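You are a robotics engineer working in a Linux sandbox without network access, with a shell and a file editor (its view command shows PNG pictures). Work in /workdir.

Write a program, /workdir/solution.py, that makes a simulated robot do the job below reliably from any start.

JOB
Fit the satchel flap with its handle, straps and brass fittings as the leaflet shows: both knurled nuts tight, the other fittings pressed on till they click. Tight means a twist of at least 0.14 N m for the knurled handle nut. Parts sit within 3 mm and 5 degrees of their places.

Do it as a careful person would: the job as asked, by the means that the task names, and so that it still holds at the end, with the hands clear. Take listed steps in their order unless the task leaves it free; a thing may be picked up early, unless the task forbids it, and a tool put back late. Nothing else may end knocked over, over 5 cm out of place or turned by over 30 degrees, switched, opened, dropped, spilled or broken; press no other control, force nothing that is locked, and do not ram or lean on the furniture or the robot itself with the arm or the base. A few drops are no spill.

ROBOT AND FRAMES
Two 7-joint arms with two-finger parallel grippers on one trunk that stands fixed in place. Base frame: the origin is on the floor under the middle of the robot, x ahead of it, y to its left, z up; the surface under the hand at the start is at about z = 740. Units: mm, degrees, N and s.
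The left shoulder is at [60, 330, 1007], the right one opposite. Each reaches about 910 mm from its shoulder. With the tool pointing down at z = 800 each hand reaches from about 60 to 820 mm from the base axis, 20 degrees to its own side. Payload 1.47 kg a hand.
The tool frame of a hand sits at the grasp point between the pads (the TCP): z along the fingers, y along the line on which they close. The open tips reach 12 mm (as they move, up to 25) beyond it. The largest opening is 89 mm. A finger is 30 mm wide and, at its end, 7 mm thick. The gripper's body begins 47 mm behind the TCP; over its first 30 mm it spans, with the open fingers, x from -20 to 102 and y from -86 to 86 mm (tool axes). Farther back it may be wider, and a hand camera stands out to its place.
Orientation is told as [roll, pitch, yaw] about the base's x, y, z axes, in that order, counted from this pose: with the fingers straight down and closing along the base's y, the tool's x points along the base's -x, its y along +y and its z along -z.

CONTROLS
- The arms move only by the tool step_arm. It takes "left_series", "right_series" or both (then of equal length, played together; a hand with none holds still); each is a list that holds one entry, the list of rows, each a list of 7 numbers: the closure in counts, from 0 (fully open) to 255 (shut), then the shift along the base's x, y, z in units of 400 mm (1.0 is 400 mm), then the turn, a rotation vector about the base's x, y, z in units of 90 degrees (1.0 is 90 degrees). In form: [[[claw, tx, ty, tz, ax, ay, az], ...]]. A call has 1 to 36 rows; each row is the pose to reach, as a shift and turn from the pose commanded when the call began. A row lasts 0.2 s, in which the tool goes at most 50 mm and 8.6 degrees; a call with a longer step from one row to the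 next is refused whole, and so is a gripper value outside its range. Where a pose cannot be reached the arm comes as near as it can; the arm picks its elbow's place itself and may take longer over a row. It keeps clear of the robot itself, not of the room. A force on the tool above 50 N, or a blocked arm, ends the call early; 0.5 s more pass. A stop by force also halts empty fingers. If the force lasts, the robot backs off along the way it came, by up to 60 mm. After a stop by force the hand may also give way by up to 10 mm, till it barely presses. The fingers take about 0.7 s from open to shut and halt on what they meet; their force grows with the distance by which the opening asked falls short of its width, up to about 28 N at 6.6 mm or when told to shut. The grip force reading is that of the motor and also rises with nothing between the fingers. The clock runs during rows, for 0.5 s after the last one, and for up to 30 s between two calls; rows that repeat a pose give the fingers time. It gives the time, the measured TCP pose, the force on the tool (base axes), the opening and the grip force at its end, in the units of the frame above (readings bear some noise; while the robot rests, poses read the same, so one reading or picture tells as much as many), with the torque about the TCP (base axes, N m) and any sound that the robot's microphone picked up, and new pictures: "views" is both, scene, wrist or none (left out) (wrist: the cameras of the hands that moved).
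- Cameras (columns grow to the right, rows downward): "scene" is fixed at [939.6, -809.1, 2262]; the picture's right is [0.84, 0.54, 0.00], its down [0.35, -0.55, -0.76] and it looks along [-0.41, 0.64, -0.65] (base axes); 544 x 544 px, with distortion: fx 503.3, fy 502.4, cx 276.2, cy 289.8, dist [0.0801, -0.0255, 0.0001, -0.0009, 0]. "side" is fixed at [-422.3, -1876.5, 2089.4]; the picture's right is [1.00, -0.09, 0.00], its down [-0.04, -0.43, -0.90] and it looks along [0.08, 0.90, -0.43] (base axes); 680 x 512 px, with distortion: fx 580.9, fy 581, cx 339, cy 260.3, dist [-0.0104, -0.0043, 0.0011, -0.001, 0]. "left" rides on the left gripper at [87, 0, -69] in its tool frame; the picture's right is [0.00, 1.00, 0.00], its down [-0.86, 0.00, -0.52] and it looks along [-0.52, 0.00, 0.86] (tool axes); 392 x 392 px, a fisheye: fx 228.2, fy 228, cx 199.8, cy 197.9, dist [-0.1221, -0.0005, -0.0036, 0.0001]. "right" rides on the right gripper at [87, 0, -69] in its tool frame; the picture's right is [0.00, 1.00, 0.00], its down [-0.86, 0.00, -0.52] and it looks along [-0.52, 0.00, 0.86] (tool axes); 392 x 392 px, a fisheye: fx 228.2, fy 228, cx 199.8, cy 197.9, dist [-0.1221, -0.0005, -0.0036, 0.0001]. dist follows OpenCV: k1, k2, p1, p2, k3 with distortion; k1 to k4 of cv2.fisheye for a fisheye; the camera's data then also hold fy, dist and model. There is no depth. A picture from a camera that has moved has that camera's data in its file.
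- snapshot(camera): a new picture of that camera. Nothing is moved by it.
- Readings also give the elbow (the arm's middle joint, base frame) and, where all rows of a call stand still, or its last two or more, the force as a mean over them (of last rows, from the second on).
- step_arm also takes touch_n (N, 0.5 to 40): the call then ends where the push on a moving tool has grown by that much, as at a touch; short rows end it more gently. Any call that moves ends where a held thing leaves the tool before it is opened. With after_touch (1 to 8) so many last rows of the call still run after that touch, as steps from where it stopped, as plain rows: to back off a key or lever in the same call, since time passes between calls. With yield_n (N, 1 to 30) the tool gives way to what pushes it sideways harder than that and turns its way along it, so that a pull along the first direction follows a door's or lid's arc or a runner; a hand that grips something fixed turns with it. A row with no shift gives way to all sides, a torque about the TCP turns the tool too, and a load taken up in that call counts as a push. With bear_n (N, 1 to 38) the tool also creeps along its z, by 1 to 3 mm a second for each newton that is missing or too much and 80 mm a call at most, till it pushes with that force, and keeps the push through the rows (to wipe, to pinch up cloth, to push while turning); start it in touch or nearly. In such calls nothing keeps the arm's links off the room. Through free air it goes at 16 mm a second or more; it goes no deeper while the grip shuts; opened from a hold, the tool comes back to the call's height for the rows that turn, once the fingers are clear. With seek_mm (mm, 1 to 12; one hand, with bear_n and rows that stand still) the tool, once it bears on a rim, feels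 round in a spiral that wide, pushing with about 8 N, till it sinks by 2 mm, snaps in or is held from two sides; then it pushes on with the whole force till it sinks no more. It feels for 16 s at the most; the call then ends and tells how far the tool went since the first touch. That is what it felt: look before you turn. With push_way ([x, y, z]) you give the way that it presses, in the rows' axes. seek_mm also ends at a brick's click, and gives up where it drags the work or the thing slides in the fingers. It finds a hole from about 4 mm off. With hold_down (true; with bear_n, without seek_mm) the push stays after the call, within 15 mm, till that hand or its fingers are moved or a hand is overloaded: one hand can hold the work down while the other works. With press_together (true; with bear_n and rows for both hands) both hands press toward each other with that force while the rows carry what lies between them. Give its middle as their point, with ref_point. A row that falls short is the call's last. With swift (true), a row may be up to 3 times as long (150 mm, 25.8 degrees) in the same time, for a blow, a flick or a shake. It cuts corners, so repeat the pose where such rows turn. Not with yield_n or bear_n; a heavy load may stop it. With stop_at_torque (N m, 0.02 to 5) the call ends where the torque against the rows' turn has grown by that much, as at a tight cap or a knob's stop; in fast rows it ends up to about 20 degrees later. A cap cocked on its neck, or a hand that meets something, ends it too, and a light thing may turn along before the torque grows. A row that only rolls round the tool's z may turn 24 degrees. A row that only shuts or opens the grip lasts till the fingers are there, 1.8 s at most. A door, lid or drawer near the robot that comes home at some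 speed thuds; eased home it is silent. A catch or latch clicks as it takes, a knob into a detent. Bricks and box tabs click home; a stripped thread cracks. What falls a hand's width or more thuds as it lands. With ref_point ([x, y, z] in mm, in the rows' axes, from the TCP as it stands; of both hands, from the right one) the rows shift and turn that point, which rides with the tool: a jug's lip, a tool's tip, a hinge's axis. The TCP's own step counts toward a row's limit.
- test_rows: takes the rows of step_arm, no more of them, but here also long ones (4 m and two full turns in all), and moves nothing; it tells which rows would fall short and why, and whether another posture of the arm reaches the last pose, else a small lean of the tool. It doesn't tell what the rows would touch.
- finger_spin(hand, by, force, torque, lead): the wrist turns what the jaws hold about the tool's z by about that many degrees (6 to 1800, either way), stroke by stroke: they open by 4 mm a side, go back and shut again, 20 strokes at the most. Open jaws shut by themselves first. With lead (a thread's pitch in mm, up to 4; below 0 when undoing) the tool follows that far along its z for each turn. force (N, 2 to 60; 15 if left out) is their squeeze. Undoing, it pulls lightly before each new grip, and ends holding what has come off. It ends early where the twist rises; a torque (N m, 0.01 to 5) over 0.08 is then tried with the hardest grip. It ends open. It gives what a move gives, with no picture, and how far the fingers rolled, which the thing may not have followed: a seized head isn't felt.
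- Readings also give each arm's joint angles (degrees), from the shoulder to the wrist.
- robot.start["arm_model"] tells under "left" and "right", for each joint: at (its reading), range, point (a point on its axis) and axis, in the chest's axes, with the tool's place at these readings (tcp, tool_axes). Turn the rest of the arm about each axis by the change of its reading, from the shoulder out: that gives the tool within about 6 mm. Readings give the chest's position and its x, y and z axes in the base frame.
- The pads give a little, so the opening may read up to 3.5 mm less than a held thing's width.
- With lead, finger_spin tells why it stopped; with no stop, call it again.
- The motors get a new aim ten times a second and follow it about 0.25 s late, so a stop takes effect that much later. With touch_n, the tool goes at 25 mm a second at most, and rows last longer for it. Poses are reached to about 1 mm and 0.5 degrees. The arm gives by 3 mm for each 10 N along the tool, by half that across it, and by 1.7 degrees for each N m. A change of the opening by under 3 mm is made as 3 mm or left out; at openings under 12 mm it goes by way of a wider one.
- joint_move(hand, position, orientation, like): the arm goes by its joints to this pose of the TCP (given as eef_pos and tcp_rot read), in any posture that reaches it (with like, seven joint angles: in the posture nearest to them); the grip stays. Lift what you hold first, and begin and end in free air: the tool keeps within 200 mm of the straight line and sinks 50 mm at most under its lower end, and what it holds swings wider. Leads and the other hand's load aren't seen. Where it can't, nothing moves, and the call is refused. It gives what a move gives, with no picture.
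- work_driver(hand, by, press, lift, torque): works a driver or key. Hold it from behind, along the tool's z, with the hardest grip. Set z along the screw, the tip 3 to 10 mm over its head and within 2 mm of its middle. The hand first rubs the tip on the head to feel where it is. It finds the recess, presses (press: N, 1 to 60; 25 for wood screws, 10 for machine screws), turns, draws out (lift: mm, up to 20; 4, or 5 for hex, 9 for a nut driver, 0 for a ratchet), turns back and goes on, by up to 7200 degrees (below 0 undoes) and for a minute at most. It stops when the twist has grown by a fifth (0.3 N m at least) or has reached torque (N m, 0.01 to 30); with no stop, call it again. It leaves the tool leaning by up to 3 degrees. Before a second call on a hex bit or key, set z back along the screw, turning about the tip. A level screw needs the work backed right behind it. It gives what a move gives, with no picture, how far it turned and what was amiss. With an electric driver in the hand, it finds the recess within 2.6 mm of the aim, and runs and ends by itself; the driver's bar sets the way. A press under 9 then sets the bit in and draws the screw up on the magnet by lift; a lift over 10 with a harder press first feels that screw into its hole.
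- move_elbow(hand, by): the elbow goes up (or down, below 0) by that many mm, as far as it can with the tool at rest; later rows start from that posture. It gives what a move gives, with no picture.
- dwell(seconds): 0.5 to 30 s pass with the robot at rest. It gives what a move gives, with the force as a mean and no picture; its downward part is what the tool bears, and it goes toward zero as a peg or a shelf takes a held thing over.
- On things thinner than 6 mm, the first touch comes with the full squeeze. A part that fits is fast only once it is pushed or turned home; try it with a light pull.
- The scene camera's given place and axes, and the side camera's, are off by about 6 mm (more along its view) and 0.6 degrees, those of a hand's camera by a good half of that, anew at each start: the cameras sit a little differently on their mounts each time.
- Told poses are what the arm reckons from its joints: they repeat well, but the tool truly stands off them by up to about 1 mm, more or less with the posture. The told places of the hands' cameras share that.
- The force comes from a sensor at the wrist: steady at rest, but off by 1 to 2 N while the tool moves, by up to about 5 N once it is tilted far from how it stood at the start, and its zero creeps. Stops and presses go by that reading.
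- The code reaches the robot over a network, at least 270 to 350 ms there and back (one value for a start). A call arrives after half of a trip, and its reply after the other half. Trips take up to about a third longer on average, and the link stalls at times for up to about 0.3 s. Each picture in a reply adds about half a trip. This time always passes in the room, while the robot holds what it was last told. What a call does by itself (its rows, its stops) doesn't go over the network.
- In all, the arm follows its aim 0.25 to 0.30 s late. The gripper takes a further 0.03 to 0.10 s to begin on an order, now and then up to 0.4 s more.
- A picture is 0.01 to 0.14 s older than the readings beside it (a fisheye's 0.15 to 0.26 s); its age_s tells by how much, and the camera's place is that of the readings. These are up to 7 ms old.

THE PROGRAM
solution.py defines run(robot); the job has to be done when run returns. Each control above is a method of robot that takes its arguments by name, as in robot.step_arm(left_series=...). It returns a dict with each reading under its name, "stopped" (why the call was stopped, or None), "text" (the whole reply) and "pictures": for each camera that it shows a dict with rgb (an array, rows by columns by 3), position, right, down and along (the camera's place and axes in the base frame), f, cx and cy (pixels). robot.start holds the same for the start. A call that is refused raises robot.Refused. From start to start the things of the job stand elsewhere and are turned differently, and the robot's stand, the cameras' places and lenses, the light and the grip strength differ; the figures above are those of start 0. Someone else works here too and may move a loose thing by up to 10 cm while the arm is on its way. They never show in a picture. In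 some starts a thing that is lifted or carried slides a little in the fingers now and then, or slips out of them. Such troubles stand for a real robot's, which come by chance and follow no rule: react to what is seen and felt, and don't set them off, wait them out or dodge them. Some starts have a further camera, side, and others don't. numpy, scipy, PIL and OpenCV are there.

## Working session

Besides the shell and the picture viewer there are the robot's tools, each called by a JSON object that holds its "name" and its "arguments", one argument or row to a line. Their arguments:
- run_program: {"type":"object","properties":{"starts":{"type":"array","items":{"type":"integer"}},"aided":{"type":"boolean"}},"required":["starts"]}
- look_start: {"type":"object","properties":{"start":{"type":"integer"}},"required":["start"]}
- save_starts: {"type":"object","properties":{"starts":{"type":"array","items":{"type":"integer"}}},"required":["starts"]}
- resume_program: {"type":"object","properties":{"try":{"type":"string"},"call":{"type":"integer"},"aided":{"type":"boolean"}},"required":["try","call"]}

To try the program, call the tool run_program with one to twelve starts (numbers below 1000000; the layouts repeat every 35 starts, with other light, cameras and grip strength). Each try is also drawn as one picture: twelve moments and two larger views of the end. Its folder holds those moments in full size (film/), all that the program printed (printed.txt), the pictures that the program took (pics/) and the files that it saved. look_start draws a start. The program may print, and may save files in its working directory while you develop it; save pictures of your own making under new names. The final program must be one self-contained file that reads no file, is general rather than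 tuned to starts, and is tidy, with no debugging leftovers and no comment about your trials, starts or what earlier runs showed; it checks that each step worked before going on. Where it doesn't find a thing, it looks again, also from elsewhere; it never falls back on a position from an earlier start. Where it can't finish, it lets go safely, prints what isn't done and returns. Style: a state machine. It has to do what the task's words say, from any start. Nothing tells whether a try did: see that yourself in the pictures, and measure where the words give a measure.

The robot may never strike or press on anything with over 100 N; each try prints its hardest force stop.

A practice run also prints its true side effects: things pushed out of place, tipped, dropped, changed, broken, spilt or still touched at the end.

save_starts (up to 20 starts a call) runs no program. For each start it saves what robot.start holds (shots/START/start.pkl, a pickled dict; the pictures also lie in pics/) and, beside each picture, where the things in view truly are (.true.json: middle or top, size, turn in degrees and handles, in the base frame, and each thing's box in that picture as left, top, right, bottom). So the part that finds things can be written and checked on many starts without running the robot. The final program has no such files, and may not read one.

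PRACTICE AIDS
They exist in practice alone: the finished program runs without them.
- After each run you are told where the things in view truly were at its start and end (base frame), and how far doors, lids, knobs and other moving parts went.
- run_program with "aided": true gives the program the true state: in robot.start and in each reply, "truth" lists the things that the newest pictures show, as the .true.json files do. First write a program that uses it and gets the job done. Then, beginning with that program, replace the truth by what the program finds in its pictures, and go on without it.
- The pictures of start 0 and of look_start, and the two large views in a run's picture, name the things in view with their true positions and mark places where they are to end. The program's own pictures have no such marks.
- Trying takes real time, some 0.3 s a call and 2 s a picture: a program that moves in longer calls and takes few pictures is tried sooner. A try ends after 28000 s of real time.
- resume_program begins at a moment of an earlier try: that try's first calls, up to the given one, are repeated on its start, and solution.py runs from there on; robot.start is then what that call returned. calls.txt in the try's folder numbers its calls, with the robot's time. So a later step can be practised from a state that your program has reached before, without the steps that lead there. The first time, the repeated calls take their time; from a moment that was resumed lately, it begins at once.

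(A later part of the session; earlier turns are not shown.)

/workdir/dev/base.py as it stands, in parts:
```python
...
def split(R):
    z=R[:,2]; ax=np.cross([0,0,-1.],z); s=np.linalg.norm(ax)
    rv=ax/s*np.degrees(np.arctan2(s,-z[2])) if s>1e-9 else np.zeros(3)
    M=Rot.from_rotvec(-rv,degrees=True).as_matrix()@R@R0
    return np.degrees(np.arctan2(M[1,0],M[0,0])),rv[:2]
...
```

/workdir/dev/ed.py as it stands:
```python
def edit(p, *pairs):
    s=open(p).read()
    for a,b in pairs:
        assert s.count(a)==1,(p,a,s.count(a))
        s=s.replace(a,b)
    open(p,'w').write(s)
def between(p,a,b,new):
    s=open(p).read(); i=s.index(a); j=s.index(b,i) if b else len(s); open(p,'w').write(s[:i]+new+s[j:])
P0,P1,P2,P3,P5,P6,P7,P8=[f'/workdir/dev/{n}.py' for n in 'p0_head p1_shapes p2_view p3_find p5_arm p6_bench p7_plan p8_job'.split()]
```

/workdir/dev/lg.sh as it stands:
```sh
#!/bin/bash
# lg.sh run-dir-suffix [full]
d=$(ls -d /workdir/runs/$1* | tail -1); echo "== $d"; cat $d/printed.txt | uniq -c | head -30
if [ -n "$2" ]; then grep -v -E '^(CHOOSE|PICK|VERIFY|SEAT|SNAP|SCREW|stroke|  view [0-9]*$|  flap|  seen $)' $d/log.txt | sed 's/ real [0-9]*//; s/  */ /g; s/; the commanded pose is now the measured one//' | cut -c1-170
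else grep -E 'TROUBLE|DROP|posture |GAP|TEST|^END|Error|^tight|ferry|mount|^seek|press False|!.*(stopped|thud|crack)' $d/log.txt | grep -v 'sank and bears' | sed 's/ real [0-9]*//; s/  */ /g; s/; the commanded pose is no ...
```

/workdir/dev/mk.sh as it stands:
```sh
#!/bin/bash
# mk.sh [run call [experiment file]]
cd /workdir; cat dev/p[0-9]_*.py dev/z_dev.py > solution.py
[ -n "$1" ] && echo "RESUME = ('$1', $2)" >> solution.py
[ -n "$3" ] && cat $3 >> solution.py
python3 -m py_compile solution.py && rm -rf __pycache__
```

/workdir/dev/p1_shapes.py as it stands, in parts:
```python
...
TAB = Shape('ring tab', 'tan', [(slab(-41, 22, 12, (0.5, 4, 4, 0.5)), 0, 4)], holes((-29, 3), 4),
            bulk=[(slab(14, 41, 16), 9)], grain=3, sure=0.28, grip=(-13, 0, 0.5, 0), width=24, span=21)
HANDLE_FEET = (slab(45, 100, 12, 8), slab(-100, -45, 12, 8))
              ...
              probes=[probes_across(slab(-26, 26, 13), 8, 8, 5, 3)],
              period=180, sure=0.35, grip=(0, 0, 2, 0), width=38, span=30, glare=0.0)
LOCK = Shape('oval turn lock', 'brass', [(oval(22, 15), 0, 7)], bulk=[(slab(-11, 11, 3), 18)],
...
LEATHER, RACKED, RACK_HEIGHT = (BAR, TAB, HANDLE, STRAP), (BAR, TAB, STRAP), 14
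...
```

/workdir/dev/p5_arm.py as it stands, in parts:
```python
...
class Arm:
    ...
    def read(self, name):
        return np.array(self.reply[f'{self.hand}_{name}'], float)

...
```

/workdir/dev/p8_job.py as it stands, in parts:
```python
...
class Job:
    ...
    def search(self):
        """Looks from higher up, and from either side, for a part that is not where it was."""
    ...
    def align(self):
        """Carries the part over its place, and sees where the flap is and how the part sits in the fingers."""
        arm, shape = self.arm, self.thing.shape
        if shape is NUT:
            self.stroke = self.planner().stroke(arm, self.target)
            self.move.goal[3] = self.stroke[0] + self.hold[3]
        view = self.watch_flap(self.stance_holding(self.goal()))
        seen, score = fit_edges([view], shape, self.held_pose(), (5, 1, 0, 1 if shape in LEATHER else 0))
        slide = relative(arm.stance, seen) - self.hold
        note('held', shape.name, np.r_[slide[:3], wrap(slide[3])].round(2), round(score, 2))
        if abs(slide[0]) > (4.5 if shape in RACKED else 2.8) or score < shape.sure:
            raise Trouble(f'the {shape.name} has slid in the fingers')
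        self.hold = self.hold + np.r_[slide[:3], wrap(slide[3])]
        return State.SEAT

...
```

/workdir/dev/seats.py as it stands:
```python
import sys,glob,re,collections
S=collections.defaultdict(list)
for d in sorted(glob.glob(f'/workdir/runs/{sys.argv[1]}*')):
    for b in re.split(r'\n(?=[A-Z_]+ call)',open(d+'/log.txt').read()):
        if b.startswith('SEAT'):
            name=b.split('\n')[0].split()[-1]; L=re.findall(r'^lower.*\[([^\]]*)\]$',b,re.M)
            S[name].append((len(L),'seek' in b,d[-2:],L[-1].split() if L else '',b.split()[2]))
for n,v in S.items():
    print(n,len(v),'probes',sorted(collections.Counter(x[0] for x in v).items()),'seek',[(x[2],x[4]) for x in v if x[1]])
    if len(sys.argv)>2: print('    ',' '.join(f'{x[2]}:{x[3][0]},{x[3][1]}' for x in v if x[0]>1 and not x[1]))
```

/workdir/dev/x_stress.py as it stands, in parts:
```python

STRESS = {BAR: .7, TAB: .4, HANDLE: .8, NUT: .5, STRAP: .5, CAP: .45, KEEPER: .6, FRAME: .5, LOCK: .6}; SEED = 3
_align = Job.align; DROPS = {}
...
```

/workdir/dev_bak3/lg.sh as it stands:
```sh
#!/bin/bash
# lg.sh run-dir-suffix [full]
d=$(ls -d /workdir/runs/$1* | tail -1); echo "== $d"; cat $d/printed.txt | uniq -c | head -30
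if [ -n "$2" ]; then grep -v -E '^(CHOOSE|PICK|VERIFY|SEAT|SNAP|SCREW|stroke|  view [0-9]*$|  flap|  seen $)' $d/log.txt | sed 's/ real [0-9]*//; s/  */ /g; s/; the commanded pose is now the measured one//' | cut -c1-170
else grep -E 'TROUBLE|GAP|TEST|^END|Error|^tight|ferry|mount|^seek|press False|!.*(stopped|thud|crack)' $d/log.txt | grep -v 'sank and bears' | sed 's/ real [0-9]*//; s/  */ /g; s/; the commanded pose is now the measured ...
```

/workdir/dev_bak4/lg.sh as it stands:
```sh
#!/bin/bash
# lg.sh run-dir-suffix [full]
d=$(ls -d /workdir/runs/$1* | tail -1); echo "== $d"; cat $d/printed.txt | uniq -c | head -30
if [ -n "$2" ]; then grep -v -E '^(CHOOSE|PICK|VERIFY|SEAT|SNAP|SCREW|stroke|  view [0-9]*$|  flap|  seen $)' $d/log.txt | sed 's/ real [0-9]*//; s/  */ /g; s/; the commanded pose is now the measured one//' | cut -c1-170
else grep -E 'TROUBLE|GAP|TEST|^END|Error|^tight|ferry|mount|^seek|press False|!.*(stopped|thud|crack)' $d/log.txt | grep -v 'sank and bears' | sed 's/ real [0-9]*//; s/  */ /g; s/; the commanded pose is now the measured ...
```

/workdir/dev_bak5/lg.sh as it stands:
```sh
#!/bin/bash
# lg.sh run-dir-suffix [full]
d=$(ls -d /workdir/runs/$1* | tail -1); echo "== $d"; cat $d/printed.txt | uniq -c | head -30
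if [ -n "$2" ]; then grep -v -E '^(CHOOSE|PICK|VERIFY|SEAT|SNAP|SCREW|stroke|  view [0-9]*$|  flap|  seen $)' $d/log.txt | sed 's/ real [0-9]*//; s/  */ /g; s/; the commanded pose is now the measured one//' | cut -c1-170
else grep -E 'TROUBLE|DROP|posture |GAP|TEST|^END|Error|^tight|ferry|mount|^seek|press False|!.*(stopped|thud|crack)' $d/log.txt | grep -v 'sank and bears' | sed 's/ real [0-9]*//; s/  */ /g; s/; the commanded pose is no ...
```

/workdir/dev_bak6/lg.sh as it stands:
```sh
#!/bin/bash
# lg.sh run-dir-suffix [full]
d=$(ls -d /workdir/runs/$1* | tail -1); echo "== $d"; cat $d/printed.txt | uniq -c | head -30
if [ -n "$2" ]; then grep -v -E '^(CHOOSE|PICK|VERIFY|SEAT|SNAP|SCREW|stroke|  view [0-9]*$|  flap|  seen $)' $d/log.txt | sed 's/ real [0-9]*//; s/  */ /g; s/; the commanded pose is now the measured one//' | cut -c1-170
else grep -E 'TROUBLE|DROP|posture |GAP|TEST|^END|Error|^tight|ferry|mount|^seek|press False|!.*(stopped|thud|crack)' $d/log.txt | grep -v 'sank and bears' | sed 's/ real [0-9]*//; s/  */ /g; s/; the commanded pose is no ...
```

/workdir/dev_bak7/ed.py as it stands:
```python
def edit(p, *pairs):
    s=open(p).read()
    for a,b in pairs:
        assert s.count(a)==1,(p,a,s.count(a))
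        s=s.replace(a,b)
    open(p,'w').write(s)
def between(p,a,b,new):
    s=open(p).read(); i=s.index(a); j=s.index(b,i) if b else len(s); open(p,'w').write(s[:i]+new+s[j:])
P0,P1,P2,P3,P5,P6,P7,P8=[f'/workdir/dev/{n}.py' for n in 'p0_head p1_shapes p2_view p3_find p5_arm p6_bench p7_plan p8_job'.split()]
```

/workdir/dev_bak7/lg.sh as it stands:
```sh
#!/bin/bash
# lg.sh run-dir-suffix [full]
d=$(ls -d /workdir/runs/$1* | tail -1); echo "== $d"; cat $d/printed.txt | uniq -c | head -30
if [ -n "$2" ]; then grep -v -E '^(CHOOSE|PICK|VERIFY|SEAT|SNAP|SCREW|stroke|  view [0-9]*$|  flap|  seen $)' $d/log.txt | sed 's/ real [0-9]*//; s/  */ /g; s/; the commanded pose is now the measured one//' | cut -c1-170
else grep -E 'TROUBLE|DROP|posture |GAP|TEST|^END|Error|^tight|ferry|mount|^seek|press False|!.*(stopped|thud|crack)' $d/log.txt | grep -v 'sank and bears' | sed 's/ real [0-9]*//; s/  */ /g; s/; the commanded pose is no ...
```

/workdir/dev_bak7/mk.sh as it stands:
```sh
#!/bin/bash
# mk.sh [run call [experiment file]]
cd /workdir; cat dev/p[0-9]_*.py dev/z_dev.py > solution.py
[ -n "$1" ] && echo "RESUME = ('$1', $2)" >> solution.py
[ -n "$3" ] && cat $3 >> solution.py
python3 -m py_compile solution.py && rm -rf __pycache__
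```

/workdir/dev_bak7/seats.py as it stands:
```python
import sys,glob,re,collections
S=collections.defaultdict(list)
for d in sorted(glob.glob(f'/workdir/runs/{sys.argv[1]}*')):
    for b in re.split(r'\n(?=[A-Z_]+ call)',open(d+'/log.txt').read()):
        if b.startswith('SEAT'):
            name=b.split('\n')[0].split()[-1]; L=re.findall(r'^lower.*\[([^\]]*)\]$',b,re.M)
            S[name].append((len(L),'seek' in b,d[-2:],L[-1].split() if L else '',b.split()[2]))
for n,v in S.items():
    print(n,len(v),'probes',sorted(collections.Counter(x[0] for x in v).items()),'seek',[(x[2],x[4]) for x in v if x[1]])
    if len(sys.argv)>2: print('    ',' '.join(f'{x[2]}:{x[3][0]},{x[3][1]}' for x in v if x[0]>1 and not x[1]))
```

```bash
cd /workdir; for r in 049 050 051; do dev/lg.sh $r full | grep -E 'TROUBLE|posture |move|down|tight|lower|END|true|verify|SET_D' | cut -c1-130 | head -42; echo; done
```

```text
      1 seat: the nut slides down without meeting the thread: it is upside down
 view 0 true [-0.8 -0.1] z 773.0 773.1 yaw 103.0 36.8 tilt 180
lower [ 0. -0.3 -0.2 -0.3 -0.2 0.1] [0. 0.1 0.4] [-0.3 -0.1]
 TROUBLE Trouble('the nut slides down without meeting the thread: it is upside down')
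SET_DOWN call 338 t 880 knurled handle nut
 down [458.7 -3.3 769.1 5.1 0.1 0.1] [-0.5 0.3 0.5] 18.8
 view 1 true [0.1 0.8] z 740.0 740.0 yaw 26.0 -40.0 tilt 180
 move 3 left 45.0 0.0 0.0 0.0 0.0 0.0 ferry0 tip0 [458. -4. 740. 320.] [458.5 -3.1 740. 320. ] J [ 54. 0. -14.]
 view 2 true [-0.5 0.1] z 740.0 740.0 yaw 26.0 -40.0 tilt 180
 view 3 true [-0.5 0.1] z 740.0 740.0 yaw 26.0 -40.0 tilt 180
 view 4 true [-0.5 0.1] z 740.0 740.0 yaw 26.0 -40.0 tilt 180
 posture 180 [458.5 -2.7 740. 0. ]
 view 5 true [-0.5 -0.3] z 740.0 740.0 yaw 26.0 0.0 tilt 180
 move 5 left 240.0 58.0 0.0 0.0 0.0 0.0 ferry-32 tip180 [458. -8. 740. 110.] [458.5 -2.7 740. 0. ] J [-23. 46. 41.]
SET_DOWN call 360 t 943 knurled handle nut
 down [460.1 -8. 769.4 -10.2 -31.9 0.1] [-0.4 0.5 0.8] 18.8
 view 6 true [-17.9 3.8] z 736.0 740.0 yaw 79.0 110.0 tilt 90
 move 5 left 240.0 58.0 0.0 0.0 0.0 0.0 ferry-32 tip0 [458. -8. 740. 110.] [438.8 -4. 740. 110. ] J [44. 0. -3.]
 view 7 true [1.2 0. ] z 736.0 740.0 yaw 79.0 110.0 tilt 90
 view 8 true [1.2 0. ] z 736.0 740.0 yaw 79.0 110.0 tilt 90
 view 9 true [1.2 0. ] z 736.0 740.0 yaw 79.0 110.0 tilt 90
 posture 90 [440.4 -4.8 740. 80. ]
 view 10 true [-0.4 0.8] z 736.0 740.0 yaw 79.0 80.0 tilt 90
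 move 31 left 0.0 0.0 8.0 0.0 0.0 0.0 ferry60 tip90 [458. -18. 740. 150.] [440.4 -4.8 740. 80. ] J [27. 17. 16.]
SET_DOWN call 381 t 1004 knurled handle nut
 down [ 464.5 -6.3 774.6 -119.9 60.1 -0. ] [0. 0.1 0.3] 18.3
 view 11 true [2.1 4.8] z 740.0 740.0 yaw 105.0 150.0 tilt 0
 move 31 left 0.0 0.0 8.0 0.0 0.0 0.0 ferry60 tip0 [458. -18. 740. 150.] [460.9 -13. 740. 150. ] J [22. 1. 20.]
 view 12 true [-0.9 0. ] z 740.0 740.0 yaw 105.0 150.0 tilt 0
 view 13 true [-0.9 0. ] z 740.0 740.0 yaw 105.0 150.0 tilt 0
 view 14 true [-0.9 0. ] z 740.0 740.0 yaw 105.0 150.0 tilt 0
 posture 0 [460.9 -13.4 740. 0. ]
 view 15 true [-0.9 0.4] z 740.0 740.0 yaw 105.0 0.0 tilt 0
 move 3 left 45.0 0.0 0.0 0.0 0.0 0.0 [722. 296. 757. 600.] [460.5 -13.2 740. 0. ] J [ 54. 22. -15.]
 view 16 true [-0.7 0.1] z 772.0 772.3 yaw 130.0 37.0 tilt 0
lower [-0.1 -0.5 4.5 -0.1 -0.1 -0. ] [-0.2 0.1 0.5] [-0.5 0.1]
tight True [ 0.01 -0.08 -0.08] 16
 view 17 true [-0.3 0.2] z 757.0 757.1 yaw 115.0 21.1 tilt 0
verify knurled handle nut [-0.1 -0.2 0. 0. ] 0.65
END 476 1207.3 919 todo 0 cpu 24 MB 192

SET_DOWN call 36 t 0 handle bar
 down [ 409.3 40.9 768.4 -119.9 0.1 0.4] [ 0.5 -0.6 4.2] 4.1
SET_DOWN call 40 t 148 handle bar
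 down [491.9 478.1 776.5 180. -0.2 49.8] [-0.4 0.1 -0.1] 4.1
 view 0 true [-4.5 7.2] z 740.0 740.0 yaw 178.0 0.0 tilt 180
 view 1 true [ 1.3 -0.3] z 740.0 740.0 yaw 178.0 -2.4 tilt 180
 move 5 left 0.0 0.0 0.0 0.0 0.0 0.0 [616. 280. 745. 272.] [442.3 471.9 740. -2.4] J [ 9. 2. -30.]
 TROUBLE Trouble('the part slipped out of the fingers')
 view 2 true [-37.6 -7.3] z 745.0 762.6 yaw 136.0 -49.0 tilt 168
 view 3 true [1.2 0.4] z 745.0 747.0 yaw 136.0 -43.7 tilt 168
 move 17 left 0.0 0.0 -45.0 0.0 0.0 0.0 ferry0 tip0 [344. 507. 740. 260.] [476.1 360.9 747. -43.6] J [ 13. -2. -23.]
SET_DOWN call 67 t 228 handle bar
 down [ 352.4 551. 765.5 -100.2 0. -0.1] [ 0.2 -0.2 0.8] 28.1
 view 4 true [ 0.5 -0.8] z 740.0 740.0 yaw 80.0 -100.0 tilt 180
 move 24 left 180.0 0.0 0.0 0.0 0.0 0.0 [616. 280. 745. 452.] [344. 506.1 740. 260.1] J [-21. -11. -11.]
 view 5 true [ 0. -0.1] z 771.0 771.6 yaw -88.0 92.3 tilt 180
lower [ 0.4 0.5 0. 0. 0. -0. ] [-2.3 0.3 4.1] [-0.5 0.4]
 view 6 true [0.2 0.4] z 745.0 745.0 yaw -88.0 92.2 tilt 180
verify handle bar [-0.2 -0.3 0. 0.1] 0.42
END 88 282.0 223 todo 0 cpu 29 MB 243

 view 0 true [1. 0.1] z 734.0 740.0 yaw -82.0 98.4 tilt 97
 move 41 left 180.0 0.0 0.0 12.0 0.0 0.0 ferry0.0 tip90 [511. 340. 740. 40.] [474.4 191.4 740. 98.6] J [13. -3. 9.]
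SET_DOWN call 170 t 481 rolled handle
 down [ 509.7 340.1 792.5 -139.8 -0.3 -69.9] [ 1.6 -0.7 -0.3] 13.9
 view 1 true [-9.3 9.4] z 738.0 740.0 yaw -142.0 40.0 tilt 0
 view 2 true [-0.3 -0.1] z 738.0 740.0 yaw -142.0 37.9 tilt 0
 move 2 left 0.0 0.0 2.0 0.0 0.0 0.0 ferry0 tip0 [489. 374. 740. 40.] [503. 348.4 740. 38. ] J [ 6. 4. -8.]
SET_DOWN call 183 t 523 rolled handle
 down [492.1 375. 799.5 40. 0.1 -0. ] [ 0. -0.3 0.6] 13.9
 view 3 true [-1.3 0.4] z 738.0 740.0 yaw -140.0 40.0 tilt 0
 move 5 left 0.0 0.0 0.0 0.0 0.0 0.0 [723. 228. 753. 266.] [489.2 374. 740. 39.9] J [ 4. 2. -10.]
 view 4 true [0. 0.3] z 773.0 775.4 yaw 86.0 -93.7 tilt 1
lower [-0.7 0.2 12.2 -0. -0.1 -0.1] [-0.1 -0.1 0.4] [-0.1 -0.7]
lower [ 0.9 0.5 11.7 -0. -0.1 -0.1] [ 0. -0.1 0.7] [-0.6 0.9]
lower [ 0.4 -0. 12. 0.1 -0. 0.3] [-0.2 0. 0.3] [-0. 0.4]
lower [ 0. -0.2 11. 0.1 -0.6 0. ] [ 0.1 -0.3 0.7] [0.2 0.1]
lower [ 0.4 1.6 12.3 0.1 0.1 -0.2] [ 0.1 -0.5 0.5] [-1.6 0.3]
lower [-0.1 0.1 11.4 -0. -0.3 0.3] [-0.1 -1.4 1.3] [-0.1 -0.1]
lower [ 0.6 0.5 11.6 -0. -0. -0.4] [ 0. -0.1 0.9] [-0.5 0.6]
lower [-0.5 0.7 11.7 -0. 0. 0.5] [-0.2 -0.7 0.2] [-0.7 -0.5]
lower [-0.2 -0.2 10.4 0.2 -0.2 -0.2] [-0.3 -0.4 -0.4] [ 0.2 -0.1]
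lower [ 1.1 -1.4 9. -0.3 -0.3 0.1] [ 0.1 -0.3 -0.3] [1.3 1.2]
lower [-0.7 1.9 9.3 0.3 0.3 0.1] [ 0.8 -1.7 0.5] [-1.8 -0.8]
 view 5 true [0.5 1.4] z 751.0 754.2 yaw 86.0 -92.4 tilt 0
verify rolled handle [ 1. -0.1 0. 0.1] 0.48
END 223 603.1 423 todo 0 cpu 29 MB 183
```

```bash
cd /workdir; python3 dev/seats.py 048; python3 dev/seat2.py 048;  for d in runs/046_* runs/047_* runs/048_* runs/051_*; do python3 - $d <<'E'
import sys,re
d=sys.argv[1]; B=re.split(r'\n(?=[A-Z_]+ call)',open(d+'/log.txt').read())
for a,b in zip(B,B[1:]):
    if b.startswith('SEAT') and re.search('handle$|lock$',b.split('\n')[0]):
        L=re.findall(r'^lower \[([^\]]*)\].*\[([^\]]*)\]$',b,re.M); held=re.findall(r'^held.*',a,re.M); sk=re.findall(r'^seek \[([^\]]*)',b,re.M)
        if len(L)>2 and ('handle' in b.split('\n')[0] or '048' in d): print(d[-11:],b.split('\n')[0].split()[-1],re.sub(' +',' ',held[0][held[0].index('['):]),' '.join('(%s,%s,w%s,z%s)'%(*q.split(),p.split()[3],p.split()[2]) for p,q in L),sk)
E
done
```

```text
bar 7 probes [(1, 7)] seek []
tab 14 probes [(1, 10), (2, 4)] seek []
handle 6 probes [(1, 6)] seek []
nut 12 probes [(1, 12)] seek []
strap 10 probes [(1, 10)] seek []
cap 30 probes [(1, 30)] seek []
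keeper 10 probes [(1, 8), (3, 1), (4, 1)] seek []
frame 5 probes [(1, 2), (2, 1), (5, 1), (11, 1)] seek [('73', '782')]
lock 5 probes [(1, 5)] seek []
bar 7 first 7 [-0.9  1.2  0.2  0. ] -0.5 0.6
tab 14 first 10 [-8.1  1.2  0.2 -0.7] -1.0 -0.3
handle 6 first 6 [-0.7  1.2  0.2 -0.1] -0.7 0.5
nut 12 first 12 [-1.1  1.2  0.2 -0.4] -0.9 0.1
strap 10 first 10 [-1.   1.2  0.2 -0.1] -0.6 0.4
cap 30 first 30 [-3.8  1.2  0.2 -1. ] -1.2 -0.7
keeper 10 first 8 [-6.2  0.9  0.2 -1. ] -1.3 -0.7
frame 5 first 2 [-7.3  0.5  0.2  0.3] -0.2 0.5
lock 5 first 5 [-0.5  1.2  0.2 -1.1] -1.5 -0.5
047_start73 handle [ 0.5 -0.29 0. 0.88] 0.42 (-0.6,0.5,w0.,z12.) (-0.1,-0.4,w0.,z11.8) (0.3,-0.3,w0.,z9.7) (-0.8,0.1,w0.,z9.7) (0.4,0.4,w-0.1,z8.2) (-1.3,-0.7,w0.2,z3.1) []
047_start73 handle [ 1. -0.9 0. 1. ] 0.42 (-0.5,-0.1,w-0.,z11.8) (0.3,0.5,w0.1,z10.3) (-0.4,0.7,w0.1,z10.3) (0.2,-0.1,w-0.3,z9.3) (-1.,-0.9,w0.3,z2.5) []
047_start73 handle [ 0.33 -0.37 0. 0.85] 0.41 (0.3,-0.,w0.1,z10.7) (-0.2,0.4,w0.2,z9.5) (-0.2,0.,w-0.2,z8.7) (-1.3,-0.8,w-0.2,z8.6) (-0.4,0.7,w0.1,z6.5) []
051_start78 handle [ 0.34 -1.09 0. 1.03] 0.42 (-0.1,-0.7,w-0.,z12.2) (-0.6,0.9,w-0.,z11.7) (-0.,0.4,w0.1,z12.) (0.2,0.1,w0.1,z11.) (-1.6,0.3,w0.1,z12.3) (-0.1,-0.1,w-0.,z11.4) (-0.5,0.6,w-0.,z11.6) (-0.7,-0.5,w-0.,z11.7) (0.2,-0.1,w0.2,z10.4) (1.3,1.2,w-0.3,z9.) (-1.8,-0.8,w0.3,z9.3) ['-2.8  0.9  1.2  1.3 -0.7 -0.1']
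```

```bash
cd /workdir; python3 - <<'E'
import re,glob,collections,numpy as np
S=collections.defaultdict(list)
for d in sorted(glob.glob('/workdir/runs/04[4678]_*')):
    B=re.split(r'\n(?=[A-Z_]+ call)',open(d+'/log.txt').read())
    for a,b in zip(B,B[1:]):
        if b.startswith('SEAT'):
            h=re.findall(r'^held (.*) \[(.*)\]',a,re.M)[0]; n=len(re.findall('^lower',b,re.M))
            S[h[0]].append((float(h[1].split()[3]),n,float(h[1].split()[1]),d[-2:]))
for k in ('handle bar','ring tab','rolled handle','pointed strap'):
    v=sorted(S[k]); print(k,np.round(np.percentile([x[0] for x in v],(5,25,50,75,95)),2),' '.join(f'{x[0]}/{x[2]}:{x[1]}' for x in v if x[1]>1 or abs(x[0])>.6))
E
```

```text
handle bar [-0.23 -0.15 -0.03  0.    0.08] 
ring tab [-0.26  0.    0.21  0.39  0.78] -0.13/-0.18:2 0.0/0.34:2 0.1/-0.0:2 0.13/-0.16:2 0.21/-0.0:2 0.26/0.3:2 0.26/0.16:3 0.44/-0.16:2 0.6/0.16:2 0.68/0.1:1 0.71/0.06:1 0.78/0.06:1 0.78/0.52:1 0.84/0.1:1 0.84/-0.06:2 1.31/0.34:1
rolled handle [-0.69 -0.22  0.08  0.31  0.88] -0.81/1.32:2 -0.71/1.14:1 -0.7/0.22:1 0.17/0.64:2 0.66/-0.86:1 0.68/-0.84:2 0.85/-0.37:5 0.88/-0.29:6 1.0/-0.9:5 1.06/-1.46:1
pointed strap [-0.27 -0.1   0.06  0.17  0.34] -0.17/-0.0:3 -0.12/-0.0:3 -0.07/-0.06:3 0.0/0.0:5
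```

```bash
cd /workdir; cat > /tmp/e.py <<'E'
exec(open('/workdir/dev/ed.py').read())
edit(P8,("(5, 1, 0, 1 if shape in LEATHER else 0))","(5, 1, 0, 1 if shape in RACKED else 0))"))
edit(P1,("glare=0.0)","glare=-0.1)"),("width=24, span=21)","width=24, span=21, glare=0.6)"))
E
python3 /tmp/e.py; sed -i 's/SEED = 3/SEED = 4/' dev/x_stress.py; dev/mk.sh none 0 dev/x_stress.py; df -h /workdir | tail -1; du -sh runs
```

```text
/dev/vda        252G  7.3G   74G   9% /
5.7G	runs
```

{"name": "run_program", "arguments": {
  "starts": [70,106,72,74,111,79,81,83],
  "aided": true
}}

```text
start 70: the program ran to its end; ended at 1864 s after 799 calls; force stops 0; side effects: none; picture: runs/052_start70/film.png
truly, at the start (base frame, mm): satchel flap middle [705.0, 327.0, 753.0], turned -92.0 degrees; handle bar middle [668.0, 582.0, 756.0], turned -27.0 degrees; pointed strap middle [696.0, 635.0, 756.0], turned -117.0 degrees; pointed strap middle [724.0, 688.0, 756.0], turned -117.0 degrees; ring tab middle [772.0, 74.0, 758.0], turned 15.0 degrees; ring tab middle [787.0, 16.0, 758.0], turned 15.0 degrees; rolled handle middle [469.0, 365.0, 765.0], turned 77.0 degrees; knurled handle nut middle [681.0, 18.0, 748.0], turned -6.0 degrees; strap keeper middle [522.0, 156.0, 744.0], turned -16.0 degrees; knurled handle nut middle [576.0, 113.0, 748.0], turned -29.0 degrees; strap keeper middle [552.0, -18.0, 744.0], turned 101.0 degrees; rivet cap middle [592.0, -144.0, 745.0], turned -18.0 degrees; rivet cap middle [514.0, 235.0, 745.0], turned -162.0 degrees; rivet cap middle [558.0, -171.0, 745.0], turned 103.0 degrees; rivet cap middle [720.0, -36.0, 745.0], turned 104.0 degrees; rivet cap middle [500.0, 90.0, 745.0], turned 18.0 degrees
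truly, at the end (base frame, mm): satchel flap middle [684.0, 333.0, 753.0], turned -96.0 degrees; handle bar middle [753.0, 326.0, 747.0], turned 85.0 degrees; pointed strap middle [617.0, 253.0, 747.0], turned -95.0 degrees; pointed strap middle [633.0, 422.0, 747.0], turned -95.0 degrees; ring tab middle [742.0, 213.0, 753.0], turned -95.0 degrees; ring tab middle [764.0, 440.0, 753.0], turned 85.0 degrees; rolled handle middle [753.0, 327.0, 778.0], turned 85.0 degrees; knurled handle nut middle [762.0, 412.0, 765.0], turned 99.0 degrees; strap keeper middle [604.0, 255.0, 750.0], turned -96.0 degrees; knurled handle nut middle [745.0, 240.0, 765.0], turned 58.0 degrees; strap keeper middle [620.0, 424.0, 750.0], turned -96.0 degrees; rivet cap middle [697.0, 417.0, 754.0], turned 33.0 degrees; rivet cap middle [742.0, 209.0, 758.0], turned 98.0 degrees; rivet cap middle [644.0, 251.0, 754.0], turned 144.0 degrees; rivet cap middle [660.0, 421.0, 754.0], turned 98.0 degrees; rivet cap middle [765.0, 444.0, 758.0], turned 166.0 degrees
align: dropped
align: dropped
align: the part slipped out of the fingers
align: dropped
verify: the pointed strap does not sit at its place
align: dropped
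align: dropped
align: dropped
align: dropped
seat: the name card frame does not go on its posts
seat: the name card frame does not go on its posts
align: dropped

start 106: the program ran to its end; ended at 1720 s after 719 calls; force stops 0; side effects: none; picture: runs/052_start106/film.png
truly, at the start (base frame, mm): satchel flap middle [648.0, 294.0, 753.0], turned -91.0 degrees; handle bar middle [635.0, 522.0, 756.0], turned -10.0 degrees; pointed strap middle [647.0, 581.0, 756.0], turned -100.0 degrees; pointed strap middle [657.0, 640.0, 756.0], turned -100.0 degrees; ring tab middle [716.0, 63.0, 758.0], turned 8.0 degrees; ring tab middle [724.0, 3.0, 758.0], turned 8.0 degrees; rolled handle middle [462.0, 321.0, 765.0], turned 86.0 degrees; knurled handle nut middle [627.0, -186.0, 748.0], turned -162.0 degrees; strap keeper middle [501.0, 127.0, 744.0], turned -177.0 degrees; knurled handle nut middle [877.0, -52.0, 748.0], turned -97.0 degrees; strap keeper middle [676.0, -114.0, 744.0], turned 32.0 degrees; rivet cap middle [422.0, 129.0, 745.0], turned 38.0 degrees; rivet cap middle [547.0, -212.0, 745.0], turned 119.0 degrees; rivet cap middle [503.0, 161.0, 745.0], turned 12.0 degrees; oval turn lock middle [506.0, 1.0, 749.0], turned -95.0 degrees; name card frame middle [552.0, -141.0, 744.0], turned -3.0 degrees
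truly, at the end (base frame, mm): satchel flap middle [649.0, 294.0, 753.0], turned -93.0 degrees; handle bar middle [719.0, 290.0, 747.0], turned -93.0 degrees; pointed strap middle [585.0, 213.0, 747.0], turned -93.0 degrees; pointed strap middle [596.0, 382.0, 747.0], turned -93.0 degrees; ring tab middle [712.0, 176.0, 753.0], turned -94.0 degrees; ring tab middle [727.0, 404.0, 753.0], turned 87.0 degrees; rolled handle middle [718.0, 290.0, 778.0], turned -93.0 degrees; knurled handle nut middle [714.0, 204.0, 765.0], turned -70.0 degrees; strap keeper middle [572.0, 214.0, 750.0], turned 87.0 degrees; knurled handle nut middle [724.0, 376.0, 765.0], turned -134.0 degrees; strap keeper middle [582.0, 383.0, 750.0], turned 87.0 degrees; rivet cap middle [622.0, 381.0, 754.0], turned 86.0 degrees; rivet cap middle [712.0, 172.0, 758.0], turned 154.0 degrees; rivet cap middle [659.0, 379.0, 754.0], turned 156.0 degrees; rivet cap middle [726.0, 408.0, 758.0], turned -172.0 degrees; rivet cap middle [612.0, 211.0, 754.0], turned -41.0 degrees
align: dropped
align: dropped
align: dropped
align: dropped
align: dropped
verify: the rivet cap does not sit at its place
align: dropped
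align: dropped
align: dropped
align: dropped
verify: the name card frame does not sit at its place
align: dropped

start 72: the program ran to its end; ended at 2136 s after 864 calls; force stops 0; side effects: none; picture: runs/052_start72/film.png
truly, at the start (base frame, mm): satchel flap middle [572.0, 201.0, 753.0], turned -82.0 degrees; handle bar middle [553.0, 439.0, 756.0], turned 1.0 degrees; pointed strap middle [552.0, 499.0, 756.0], turned -89.0 degrees; pointed strap middle [551.0, 559.0, 756.0], turned -89.0 degrees; ring tab middle [570.0, -24.0, 758.0], turned -29.0 degrees; ring tab middle [540.0, -77.0, 758.0], turned -29.0 degrees; rolled handle middle [407.0, 181.0, 765.0], turned -83.0 degrees; knurled handle nut middle [621.0, -207.0, 748.0], turned 165.0 degrees; strap keeper middle [693.0, -40.0, 744.0], turned 132.0 degrees; knurled handle nut middle [659.0, -148.0, 748.0], turned 69.0 degrees; strap keeper middle [581.0, -155.0, 744.0], turned -93.0 degrees; rivet cap middle [343.0, 112.0, 745.0], turned 119.0 degrees; rivet cap middle [799.0, -194.0, 745.0], turned -74.0 degrees; rivet cap middle [493.0, -214.0, 745.0], turned 56.0 degrees; rivet cap middle [344.0, -109.0, 745.0], turned 89.0 degrees; rivet cap middle [422.0, 370.0, 745.0], turned -83.0 degrees
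truly, at the end (base frame, mm): satchel flap middle [572.0, 201.0, 753.0], turned -84.0 degrees; handle bar middle [641.0, 208.0, 747.0], turned -84.0 degrees; pointed strap middle [522.0, 110.0, 747.0], turned -83.0 degrees; pointed strap middle [505.0, 278.0, 747.0], turned -83.0 degrees; ring tab middle [653.0, 95.0, 753.0], turned -84.0 degrees; ring tab middle [629.0, 322.0, 753.0], turned 96.0 degrees; rolled handle middle [641.0, 209.0, 778.0], turned -84.0 degrees; knurled handle nut middle [632.0, 294.0, 765.0], turned -130.0 degrees; strap keeper middle [491.0, 278.0, 749.0], turned 96.0 degrees; knurled handle nut middle [651.0, 123.0, 765.0], turned 150.0 degrees; strap keeper middle [509.0, 109.0, 749.0], turned 97.0 degrees; rivet cap middle [654.0, 91.0, 758.0], turned -14.0 degrees; rivet cap middle [531.0, 282.0, 754.0], turned 12.0 degrees; rivet cap middle [549.0, 113.0, 754.0], turned 149.0 degrees; rivet cap middle [586.0, 117.0, 754.0], turned 128.0 degrees; rivet cap middle [629.0, 326.0, 758.0], turned 90.0 degrees
align: the part slipped out of the fingers
align: dropped
align: dropped
verify: the knurled handle nut does not sit at its place
pick: the fingers did not close on the knurled handle nut
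seat: the nut slides down without meeting the thread: it is upside down
align: dropped
align: dropped
align: dropped
align: dropped
align: dropped
approach: the strap keeper does not stay where it is seen
align: dropped

start 74: the program ran to its end; ended at 1790 s after 727 calls; force stops 0; side effects: none; picture: runs/052_start74/film.png
truly, at the start (base frame, mm): satchel flap middle [620.0, 268.0, 753.0], turned -91.0 degrees; handle bar middle [622.0, 531.0, 756.0], turned -6.0 degrees; pointed strap middle [629.0, 591.0, 756.0], turned -96.0 degrees; pointed strap middle [636.0, 650.0, 756.0], turned -96.0 degrees; ring tab middle [639.0, 43.0, 758.0], turned 11.0 degrees; ring tab middle [650.0, -16.0, 758.0], turned 11.0 degrees; rolled handle middle [439.0, 311.0, 765.0], turned 94.0 degrees; knurled handle nut middle [488.0, -199.0, 748.0], turned 150.0 degrees; strap keeper middle [540.0, -1.0, 744.0], turned 89.0 degrees; knurled handle nut middle [414.0, -73.0, 748.0], turned -35.0 degrees; strap keeper middle [663.0, -144.0, 744.0], turned 165.0 degrees; rivet cap middle [430.0, 63.0, 745.0], turned 84.0 degrees; rivet cap middle [480.0, -39.0, 745.0], turned 94.0 degrees; rivet cap middle [522.0, 54.0, 745.0], turned 21.0 degrees; rivet cap middle [374.0, 380.0, 745.0], turned 98.0 degrees; rivet cap middle [381.0, 160.0, 745.0], turned 177.0 degrees
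truly, at the end (base frame, mm): satchel flap middle [617.0, 269.0, 753.0], turned -92.0 degrees; handle bar middle [686.0, 267.0, 747.0], turned -92.0 degrees; pointed strap middle [555.0, 186.0, 747.0], turned -92.0 degrees; pointed strap middle [561.0, 355.0, 747.0], turned -91.0 degrees; ring tab middle [682.0, 153.0, 753.0], turned -92.0 degrees; ring tab middle [691.0, 381.0, 753.0], turned 88.0 degrees; rolled handle middle [687.0, 267.0, 778.0], turned -92.0 degrees; knurled handle nut middle [689.0, 353.0, 765.0], turned -63.0 degrees; strap keeper middle [542.0, 186.0, 750.0], turned 88.0 degrees; knurled handle nut middle [684.0, 181.0, 765.0], turned -103.0 degrees; strap keeper middle [547.0, 356.0, 750.0], turned -92.0 degrees; rivet cap middle [619.0, 184.0, 754.0], turned 97.0 degrees; rivet cap middle [582.0, 185.0, 754.0], turned 35.0 degrees; rivet cap middle [683.0, 149.0, 758.0], turned -142.0 degrees; rivet cap middle [690.0, 385.0, 758.0], turned -150.0 degrees; rivet cap middle [587.0, 355.0, 754.0], turned 133.0 degrees
align: dropped
align: dropped
align: dropped
align: dropped
align: dropped
align: dropped
verify: the rivet cap does not sit at its place
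align: dropped
align: dropped
verify: the rivet cap does not sit at its place
align: dropped
align: dropped

start 111: the program ran to its end; ended at 1578 s after 662 calls; force stops 0; side effects: none; picture: runs/052_start111/film.png
truly, at the start (base frame, mm): satchel flap middle [589.0, 268.0, 753.0], turned -90.0 degrees; handle bar middle [512.0, 532.0, 756.0], turned -9.0 degrees; pointed strap middle [522.0, 591.0, 756.0], turned -99.0 degrees; pointed strap middle [532.0, 650.0, 756.0], turned -99.0 degrees; ring tab middle [656.0, 23.0, 758.0], turned -9.0 degrees; ring tab middle [647.0, -36.0, 758.0], turned -9.0 degrees; rolled handle middle [408.0, 354.0, 765.0], turned 85.0 degrees; knurled handle nut middle [591.0, -101.0, 748.0], turned 11.0 degrees; strap keeper middle [778.0, -21.0, 744.0], turned 155.0 degrees; knurled handle nut middle [782.0, -179.0, 748.0], turned 36.0 degrees; strap keeper middle [725.0, 38.0, 744.0], turned -71.0 degrees; rivet cap middle [485.0, 98.0, 745.0], turned -64.0 degrees; rivet cap middle [612.0, -192.0, 745.0], turned -31.0 degrees; rivet cap middle [363.0, 106.0, 745.0], turned 41.0 degrees; rivet cap middle [436.0, 179.0, 745.0], turned 145.0 degrees; rivet cap middle [684.0, 86.0, 745.0], turned 65.0 degrees
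truly, at the end (base frame, mm): satchel flap middle [591.0, 271.0, 753.0], turned -91.0 degrees; handle bar middle [661.0, 269.0, 747.0], turned 89.0 degrees; pointed strap middle [530.0, 187.0, 747.0], turned -91.0 degrees; pointed strap middle [534.0, 356.0, 747.0], turned -91.0 degrees; ring tab middle [658.0, 155.0, 753.0], turned -92.0 degrees; ring tab middle [664.0, 383.0, 753.0], turned 88.0 degrees; rolled handle middle [661.0, 270.0, 778.0], turned -91.0 degrees; knurled handle nut middle [659.0, 183.0, 765.0], turned 116.0 degrees; strap keeper middle [521.0, 357.0, 749.0], turned -91.0 degrees; knurled handle nut middle [663.0, 355.0, 765.0], turned -54.0 degrees; strap keeper middle [517.0, 188.0, 750.0], turned -91.0 degrees; rivet cap middle [594.0, 186.0, 754.0], turned -46.0 degrees; rivet cap middle [561.0, 357.0, 754.0], turned -64.0 degrees; rivet cap middle [658.0, 151.0, 758.0], turned -80.0 degrees; rivet cap middle [664.0, 387.0, 758.0], turned 43.0 degrees; rivet cap middle [557.0, 187.0, 754.0], turned 180.0 degrees
align: dropped
align: dropped
align: dropped
pick: the fingers did not close on the rivet cap
align: dropped
align: dropped
align: dropped
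align: dropped

start 79: the program ran to its end; ended at 1574 s after 669 calls; force stops 1, the hardest at 50 N; side effects: none; picture: runs/052_start79/film.png
truly, at the start (base frame, mm): satchel flap middle [414.0, 229.0, 753.0], turned -84.0 degrees; handle bar middle [480.0, 449.0, 756.0], turned 0.0 degrees; pointed strap middle [481.0, 509.0, 756.0], turned -90.0 degrees; pointed strap middle [481.0, 569.0, 756.0], turned -90.0 degrees; ring tab middle [399.0, -28.0, 758.0], turned 21.0 degrees; ring tab middle [421.0, -84.0, 758.0], turned 21.0 degrees; rolled handle middle [228.0, 272.0, 765.0], turned 74.0 degrees; knurled handle nut middle [263.0, 49.0, 748.0], turned 23.0 degrees; strap keeper middle [299.0, -109.0, 744.0], turned 169.0 degrees; knurled handle nut middle [436.0, 38.0, 748.0], turned 5.0 degrees; strap keeper middle [267.0, 101.0, 744.0], turned -90.0 degrees; rivet cap middle [481.0, -242.0, 745.0], turned -29.0 degrees; rivet cap middle [357.0, -143.0, 745.0], turned 56.0 degrees; rivet cap middle [230.0, -134.0, 745.0], turned -147.0 degrees; rivet cap middle [215.0, 42.0, 745.0], turned -91.0 degrees; rivet cap middle [400.0, -233.0, 745.0], turned 137.0 degrees
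truly, at the end (base frame, mm): satchel flap middle [418.0, 228.0, 753.0], turned -84.0 degrees; handle bar middle [487.0, 235.0, 747.0], turned -84.0 degrees; pointed strap middle [369.0, 136.0, 747.0], turned -84.0 degrees; pointed strap middle [350.0, 305.0, 747.0], turned -84.0 degrees; ring tab middle [499.0, 122.0, 753.0], turned -84.0 degrees; ring tab middle [475.0, 349.0, 753.0], turned 96.0 degrees; rolled handle middle [487.0, 236.0, 778.0], turned 96.0 degrees; knurled handle nut middle [497.0, 150.0, 765.0], turned 151.0 degrees; strap keeper middle [337.0, 304.0, 750.0], turned 96.0 degrees; knurled handle nut middle [478.0, 321.0, 765.0], turned 121.0 degrees; strap keeper middle [356.0, 135.0, 750.0], turned -84.0 degrees; rivet cap middle [377.0, 309.0, 754.0], turned 127.0 degrees; rivet cap middle [432.0, 144.0, 754.0], turned 90.0 degrees; rivet cap middle [474.0, 353.0, 758.0], turned -17.0 degrees; rivet cap middle [500.0, 118.0, 758.0], turned -154.0 degrees; rivet cap middle [413.0, 313.0, 754.0], turned -167.0 degrees
align: dropped
verify: the rolled handle does not sit at its place
align: dropped
align: dropped
align: dropped
pick: the part slipped out of the fingers
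align: dropped
pick: the fingers did not close on the rivet cap
align: dropped
verify: the strap keeper does not sit at its place

start 81: the program ran to its end; ended at 1994 s after 816 calls; force stops 0; side effects: none; picture: runs/052_start81/film.png
truly, at the start (base frame, mm): satchel flap middle [713.0, 347.0, 753.0], turned -91.0 degrees; handle bar middle [718.0, 584.0, 756.0], turned 15.0 degrees; pointed strap middle [703.0, 643.0, 756.0], turned -75.0 degrees; pointed strap middle [687.0, 701.0, 756.0], turned -75.0 degrees; ring tab middle [694.0, 118.0, 758.0], turned -35.0 degrees; ring tab middle [659.0, 69.0, 758.0], turned -35.0 degrees; rolled handle middle [550.0, 423.0, 765.0], turned -87.0 degrees; knurled handle nut middle [433.0, 388.0, 748.0], turned 128.0 degrees; strap keeper middle [831.0, 160.0, 744.0], turned -60.0 degrees; knurled handle nut middle [726.0, -93.0, 748.0], turned -67.0 degrees; strap keeper middle [633.0, -44.0, 744.0], turned 64.0 degrees; rivet cap middle [481.0, -20.0, 745.0], turned 65.0 degrees; rivet cap middle [504.0, 378.0, 745.0], turned -106.0 degrees; rivet cap middle [479.0, 316.0, 745.0], turned 123.0 degrees; rivet cap middle [473.0, 272.0, 745.0], turned 123.0 degrees; rivet cap middle [653.0, -98.0, 745.0], turned -112.0 degrees
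truly, at the end (base frame, mm): satchel flap middle [680.0, 350.0, 753.0], turned -94.0 degrees; handle bar middle [750.0, 344.0, 747.0], turned 86.0 degrees; pointed strap middle [614.0, 270.0, 747.0], turned -94.0 degrees; pointed strap middle [629.0, 439.0, 747.0], turned -94.0 degrees; ring tab middle [760.0, 458.0, 753.0], turned 86.0 degrees; ring tab middle [741.0, 231.0, 753.0], turned -94.0 degrees; rolled handle middle [750.0, 345.0, 778.0], turned -94.0 degrees; knurled handle nut middle [743.0, 259.0, 765.0], turned 179.0 degrees; strap keeper middle [615.0, 440.0, 750.0], turned 86.0 degrees; knurled handle nut middle [757.0, 430.0, 765.0], turned -162.0 degrees; strap keeper middle [602.0, 271.0, 750.0], turned -94.0 degrees; rivet cap middle [642.0, 268.0, 754.0], turned 109.0 degrees; rivet cap middle [759.0, 462.0, 758.0], turned -13.0 degrees; rivet cap middle [741.0, 227.0, 758.0], turned 117.0 degrees; rivet cap middle [655.0, 437.0, 754.0], turned 41.0 degrees; rivet cap middle [692.0, 434.0, 754.0], turned -130.0 degrees
align: dropped
align: dropped
verify: the knurled handle nut does not sit at its place
align: dropped
align: dropped
align: dropped
align: dropped
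align: dropped
align: dropped
align: dropped
align: dropped
align: dropped
align: dropped
verify: the oval turn lock does not sit at its place

start 83: the program ran to its end; ended at 1638 s after 697 calls; force stops 0; side effects: none; picture: runs/052_start83/film.png
truly, at the start (base frame, mm): satchel flap middle [641.0, 277.0, 753.0], turned -78.0 degrees; handle bar middle [719.0, 486.0, 756.0], turned 0.0 degrees; pointed strap middle [719.0, 546.0, 756.0], turned -90.0 degrees; pointed strap middle [719.0, 606.0, 756.0], turned -90.0 degrees; ring tab middle [701.0, 64.0, 758.0], turned 5.0 degrees; ring tab middle [706.0, 5.0, 758.0], turned 5.0 degrees; rolled handle middle [433.0, 325.0, 765.0], turned -114.0 degrees; knurled handle nut middle [470.0, -28.0, 748.0], turned -35.0 degrees; strap keeper middle [453.0, 104.0, 744.0], turned -86.0 degrees; knurled handle nut middle [732.0, -73.0, 748.0], turned -151.0 degrees; strap keeper middle [561.0, 53.0, 744.0], turned 177.0 degrees; rivet cap middle [579.0, -40.0, 745.0], turned -75.0 degrees; rivet cap middle [585.0, 88.0, 745.0], turned -96.0 degrees; rivet cap middle [670.0, -206.0, 745.0], turned -60.0 degrees; rivet cap middle [460.0, 159.0, 745.0], turned -60.0 degrees; rivet cap middle [686.0, -67.0, 745.0], turned 153.0 degrees
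truly, at the end (base frame, mm): satchel flap middle [642.0, 276.0, 753.0], turned -78.0 degrees; handle bar middle [710.0, 290.0, 747.0], turned -78.0 degrees; pointed strap middle [601.0, 180.0, 747.0], turned -77.0 degrees; pointed strap middle [567.0, 346.0, 747.0], turned -78.0 degrees; ring tab middle [733.0, 178.0, 753.0], turned -78.0 degrees; ring tab middle [688.0, 402.0, 753.0], turned 102.0 degrees; rolled handle middle [710.0, 290.0, 778.0], turned 102.0 degrees; knurled handle nut middle [728.0, 206.0, 765.0], turned 74.0 degrees; strap keeper middle [589.0, 178.0, 750.0], turned -78.0 degrees; knurled handle nut middle [693.0, 374.0, 765.0], turned 92.0 degrees; strap keeper middle [554.0, 344.0, 750.0], turned 102.0 degrees; rivet cap middle [664.0, 193.0, 754.0], turned -120.0 degrees; rivet cap middle [686.0, 405.0, 758.0], turned 5.0 degrees; rivet cap middle [593.0, 352.0, 754.0], turned -24.0 degrees; rivet cap middle [734.0, 174.0, 758.0], turned 176.0 degrees; rivet cap middle [628.0, 186.0, 754.0], turned 70.0 degrees
align: dropped
align: the part slipped out of the fingers
align: dropped
verify: the rolled handle does not sit at its place
align: dropped
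align: dropped
align: dropped
align: dropped
align: dropped
verify: the strap keeper does not sit at its place
set_down: the part slipped out of the fingers
```

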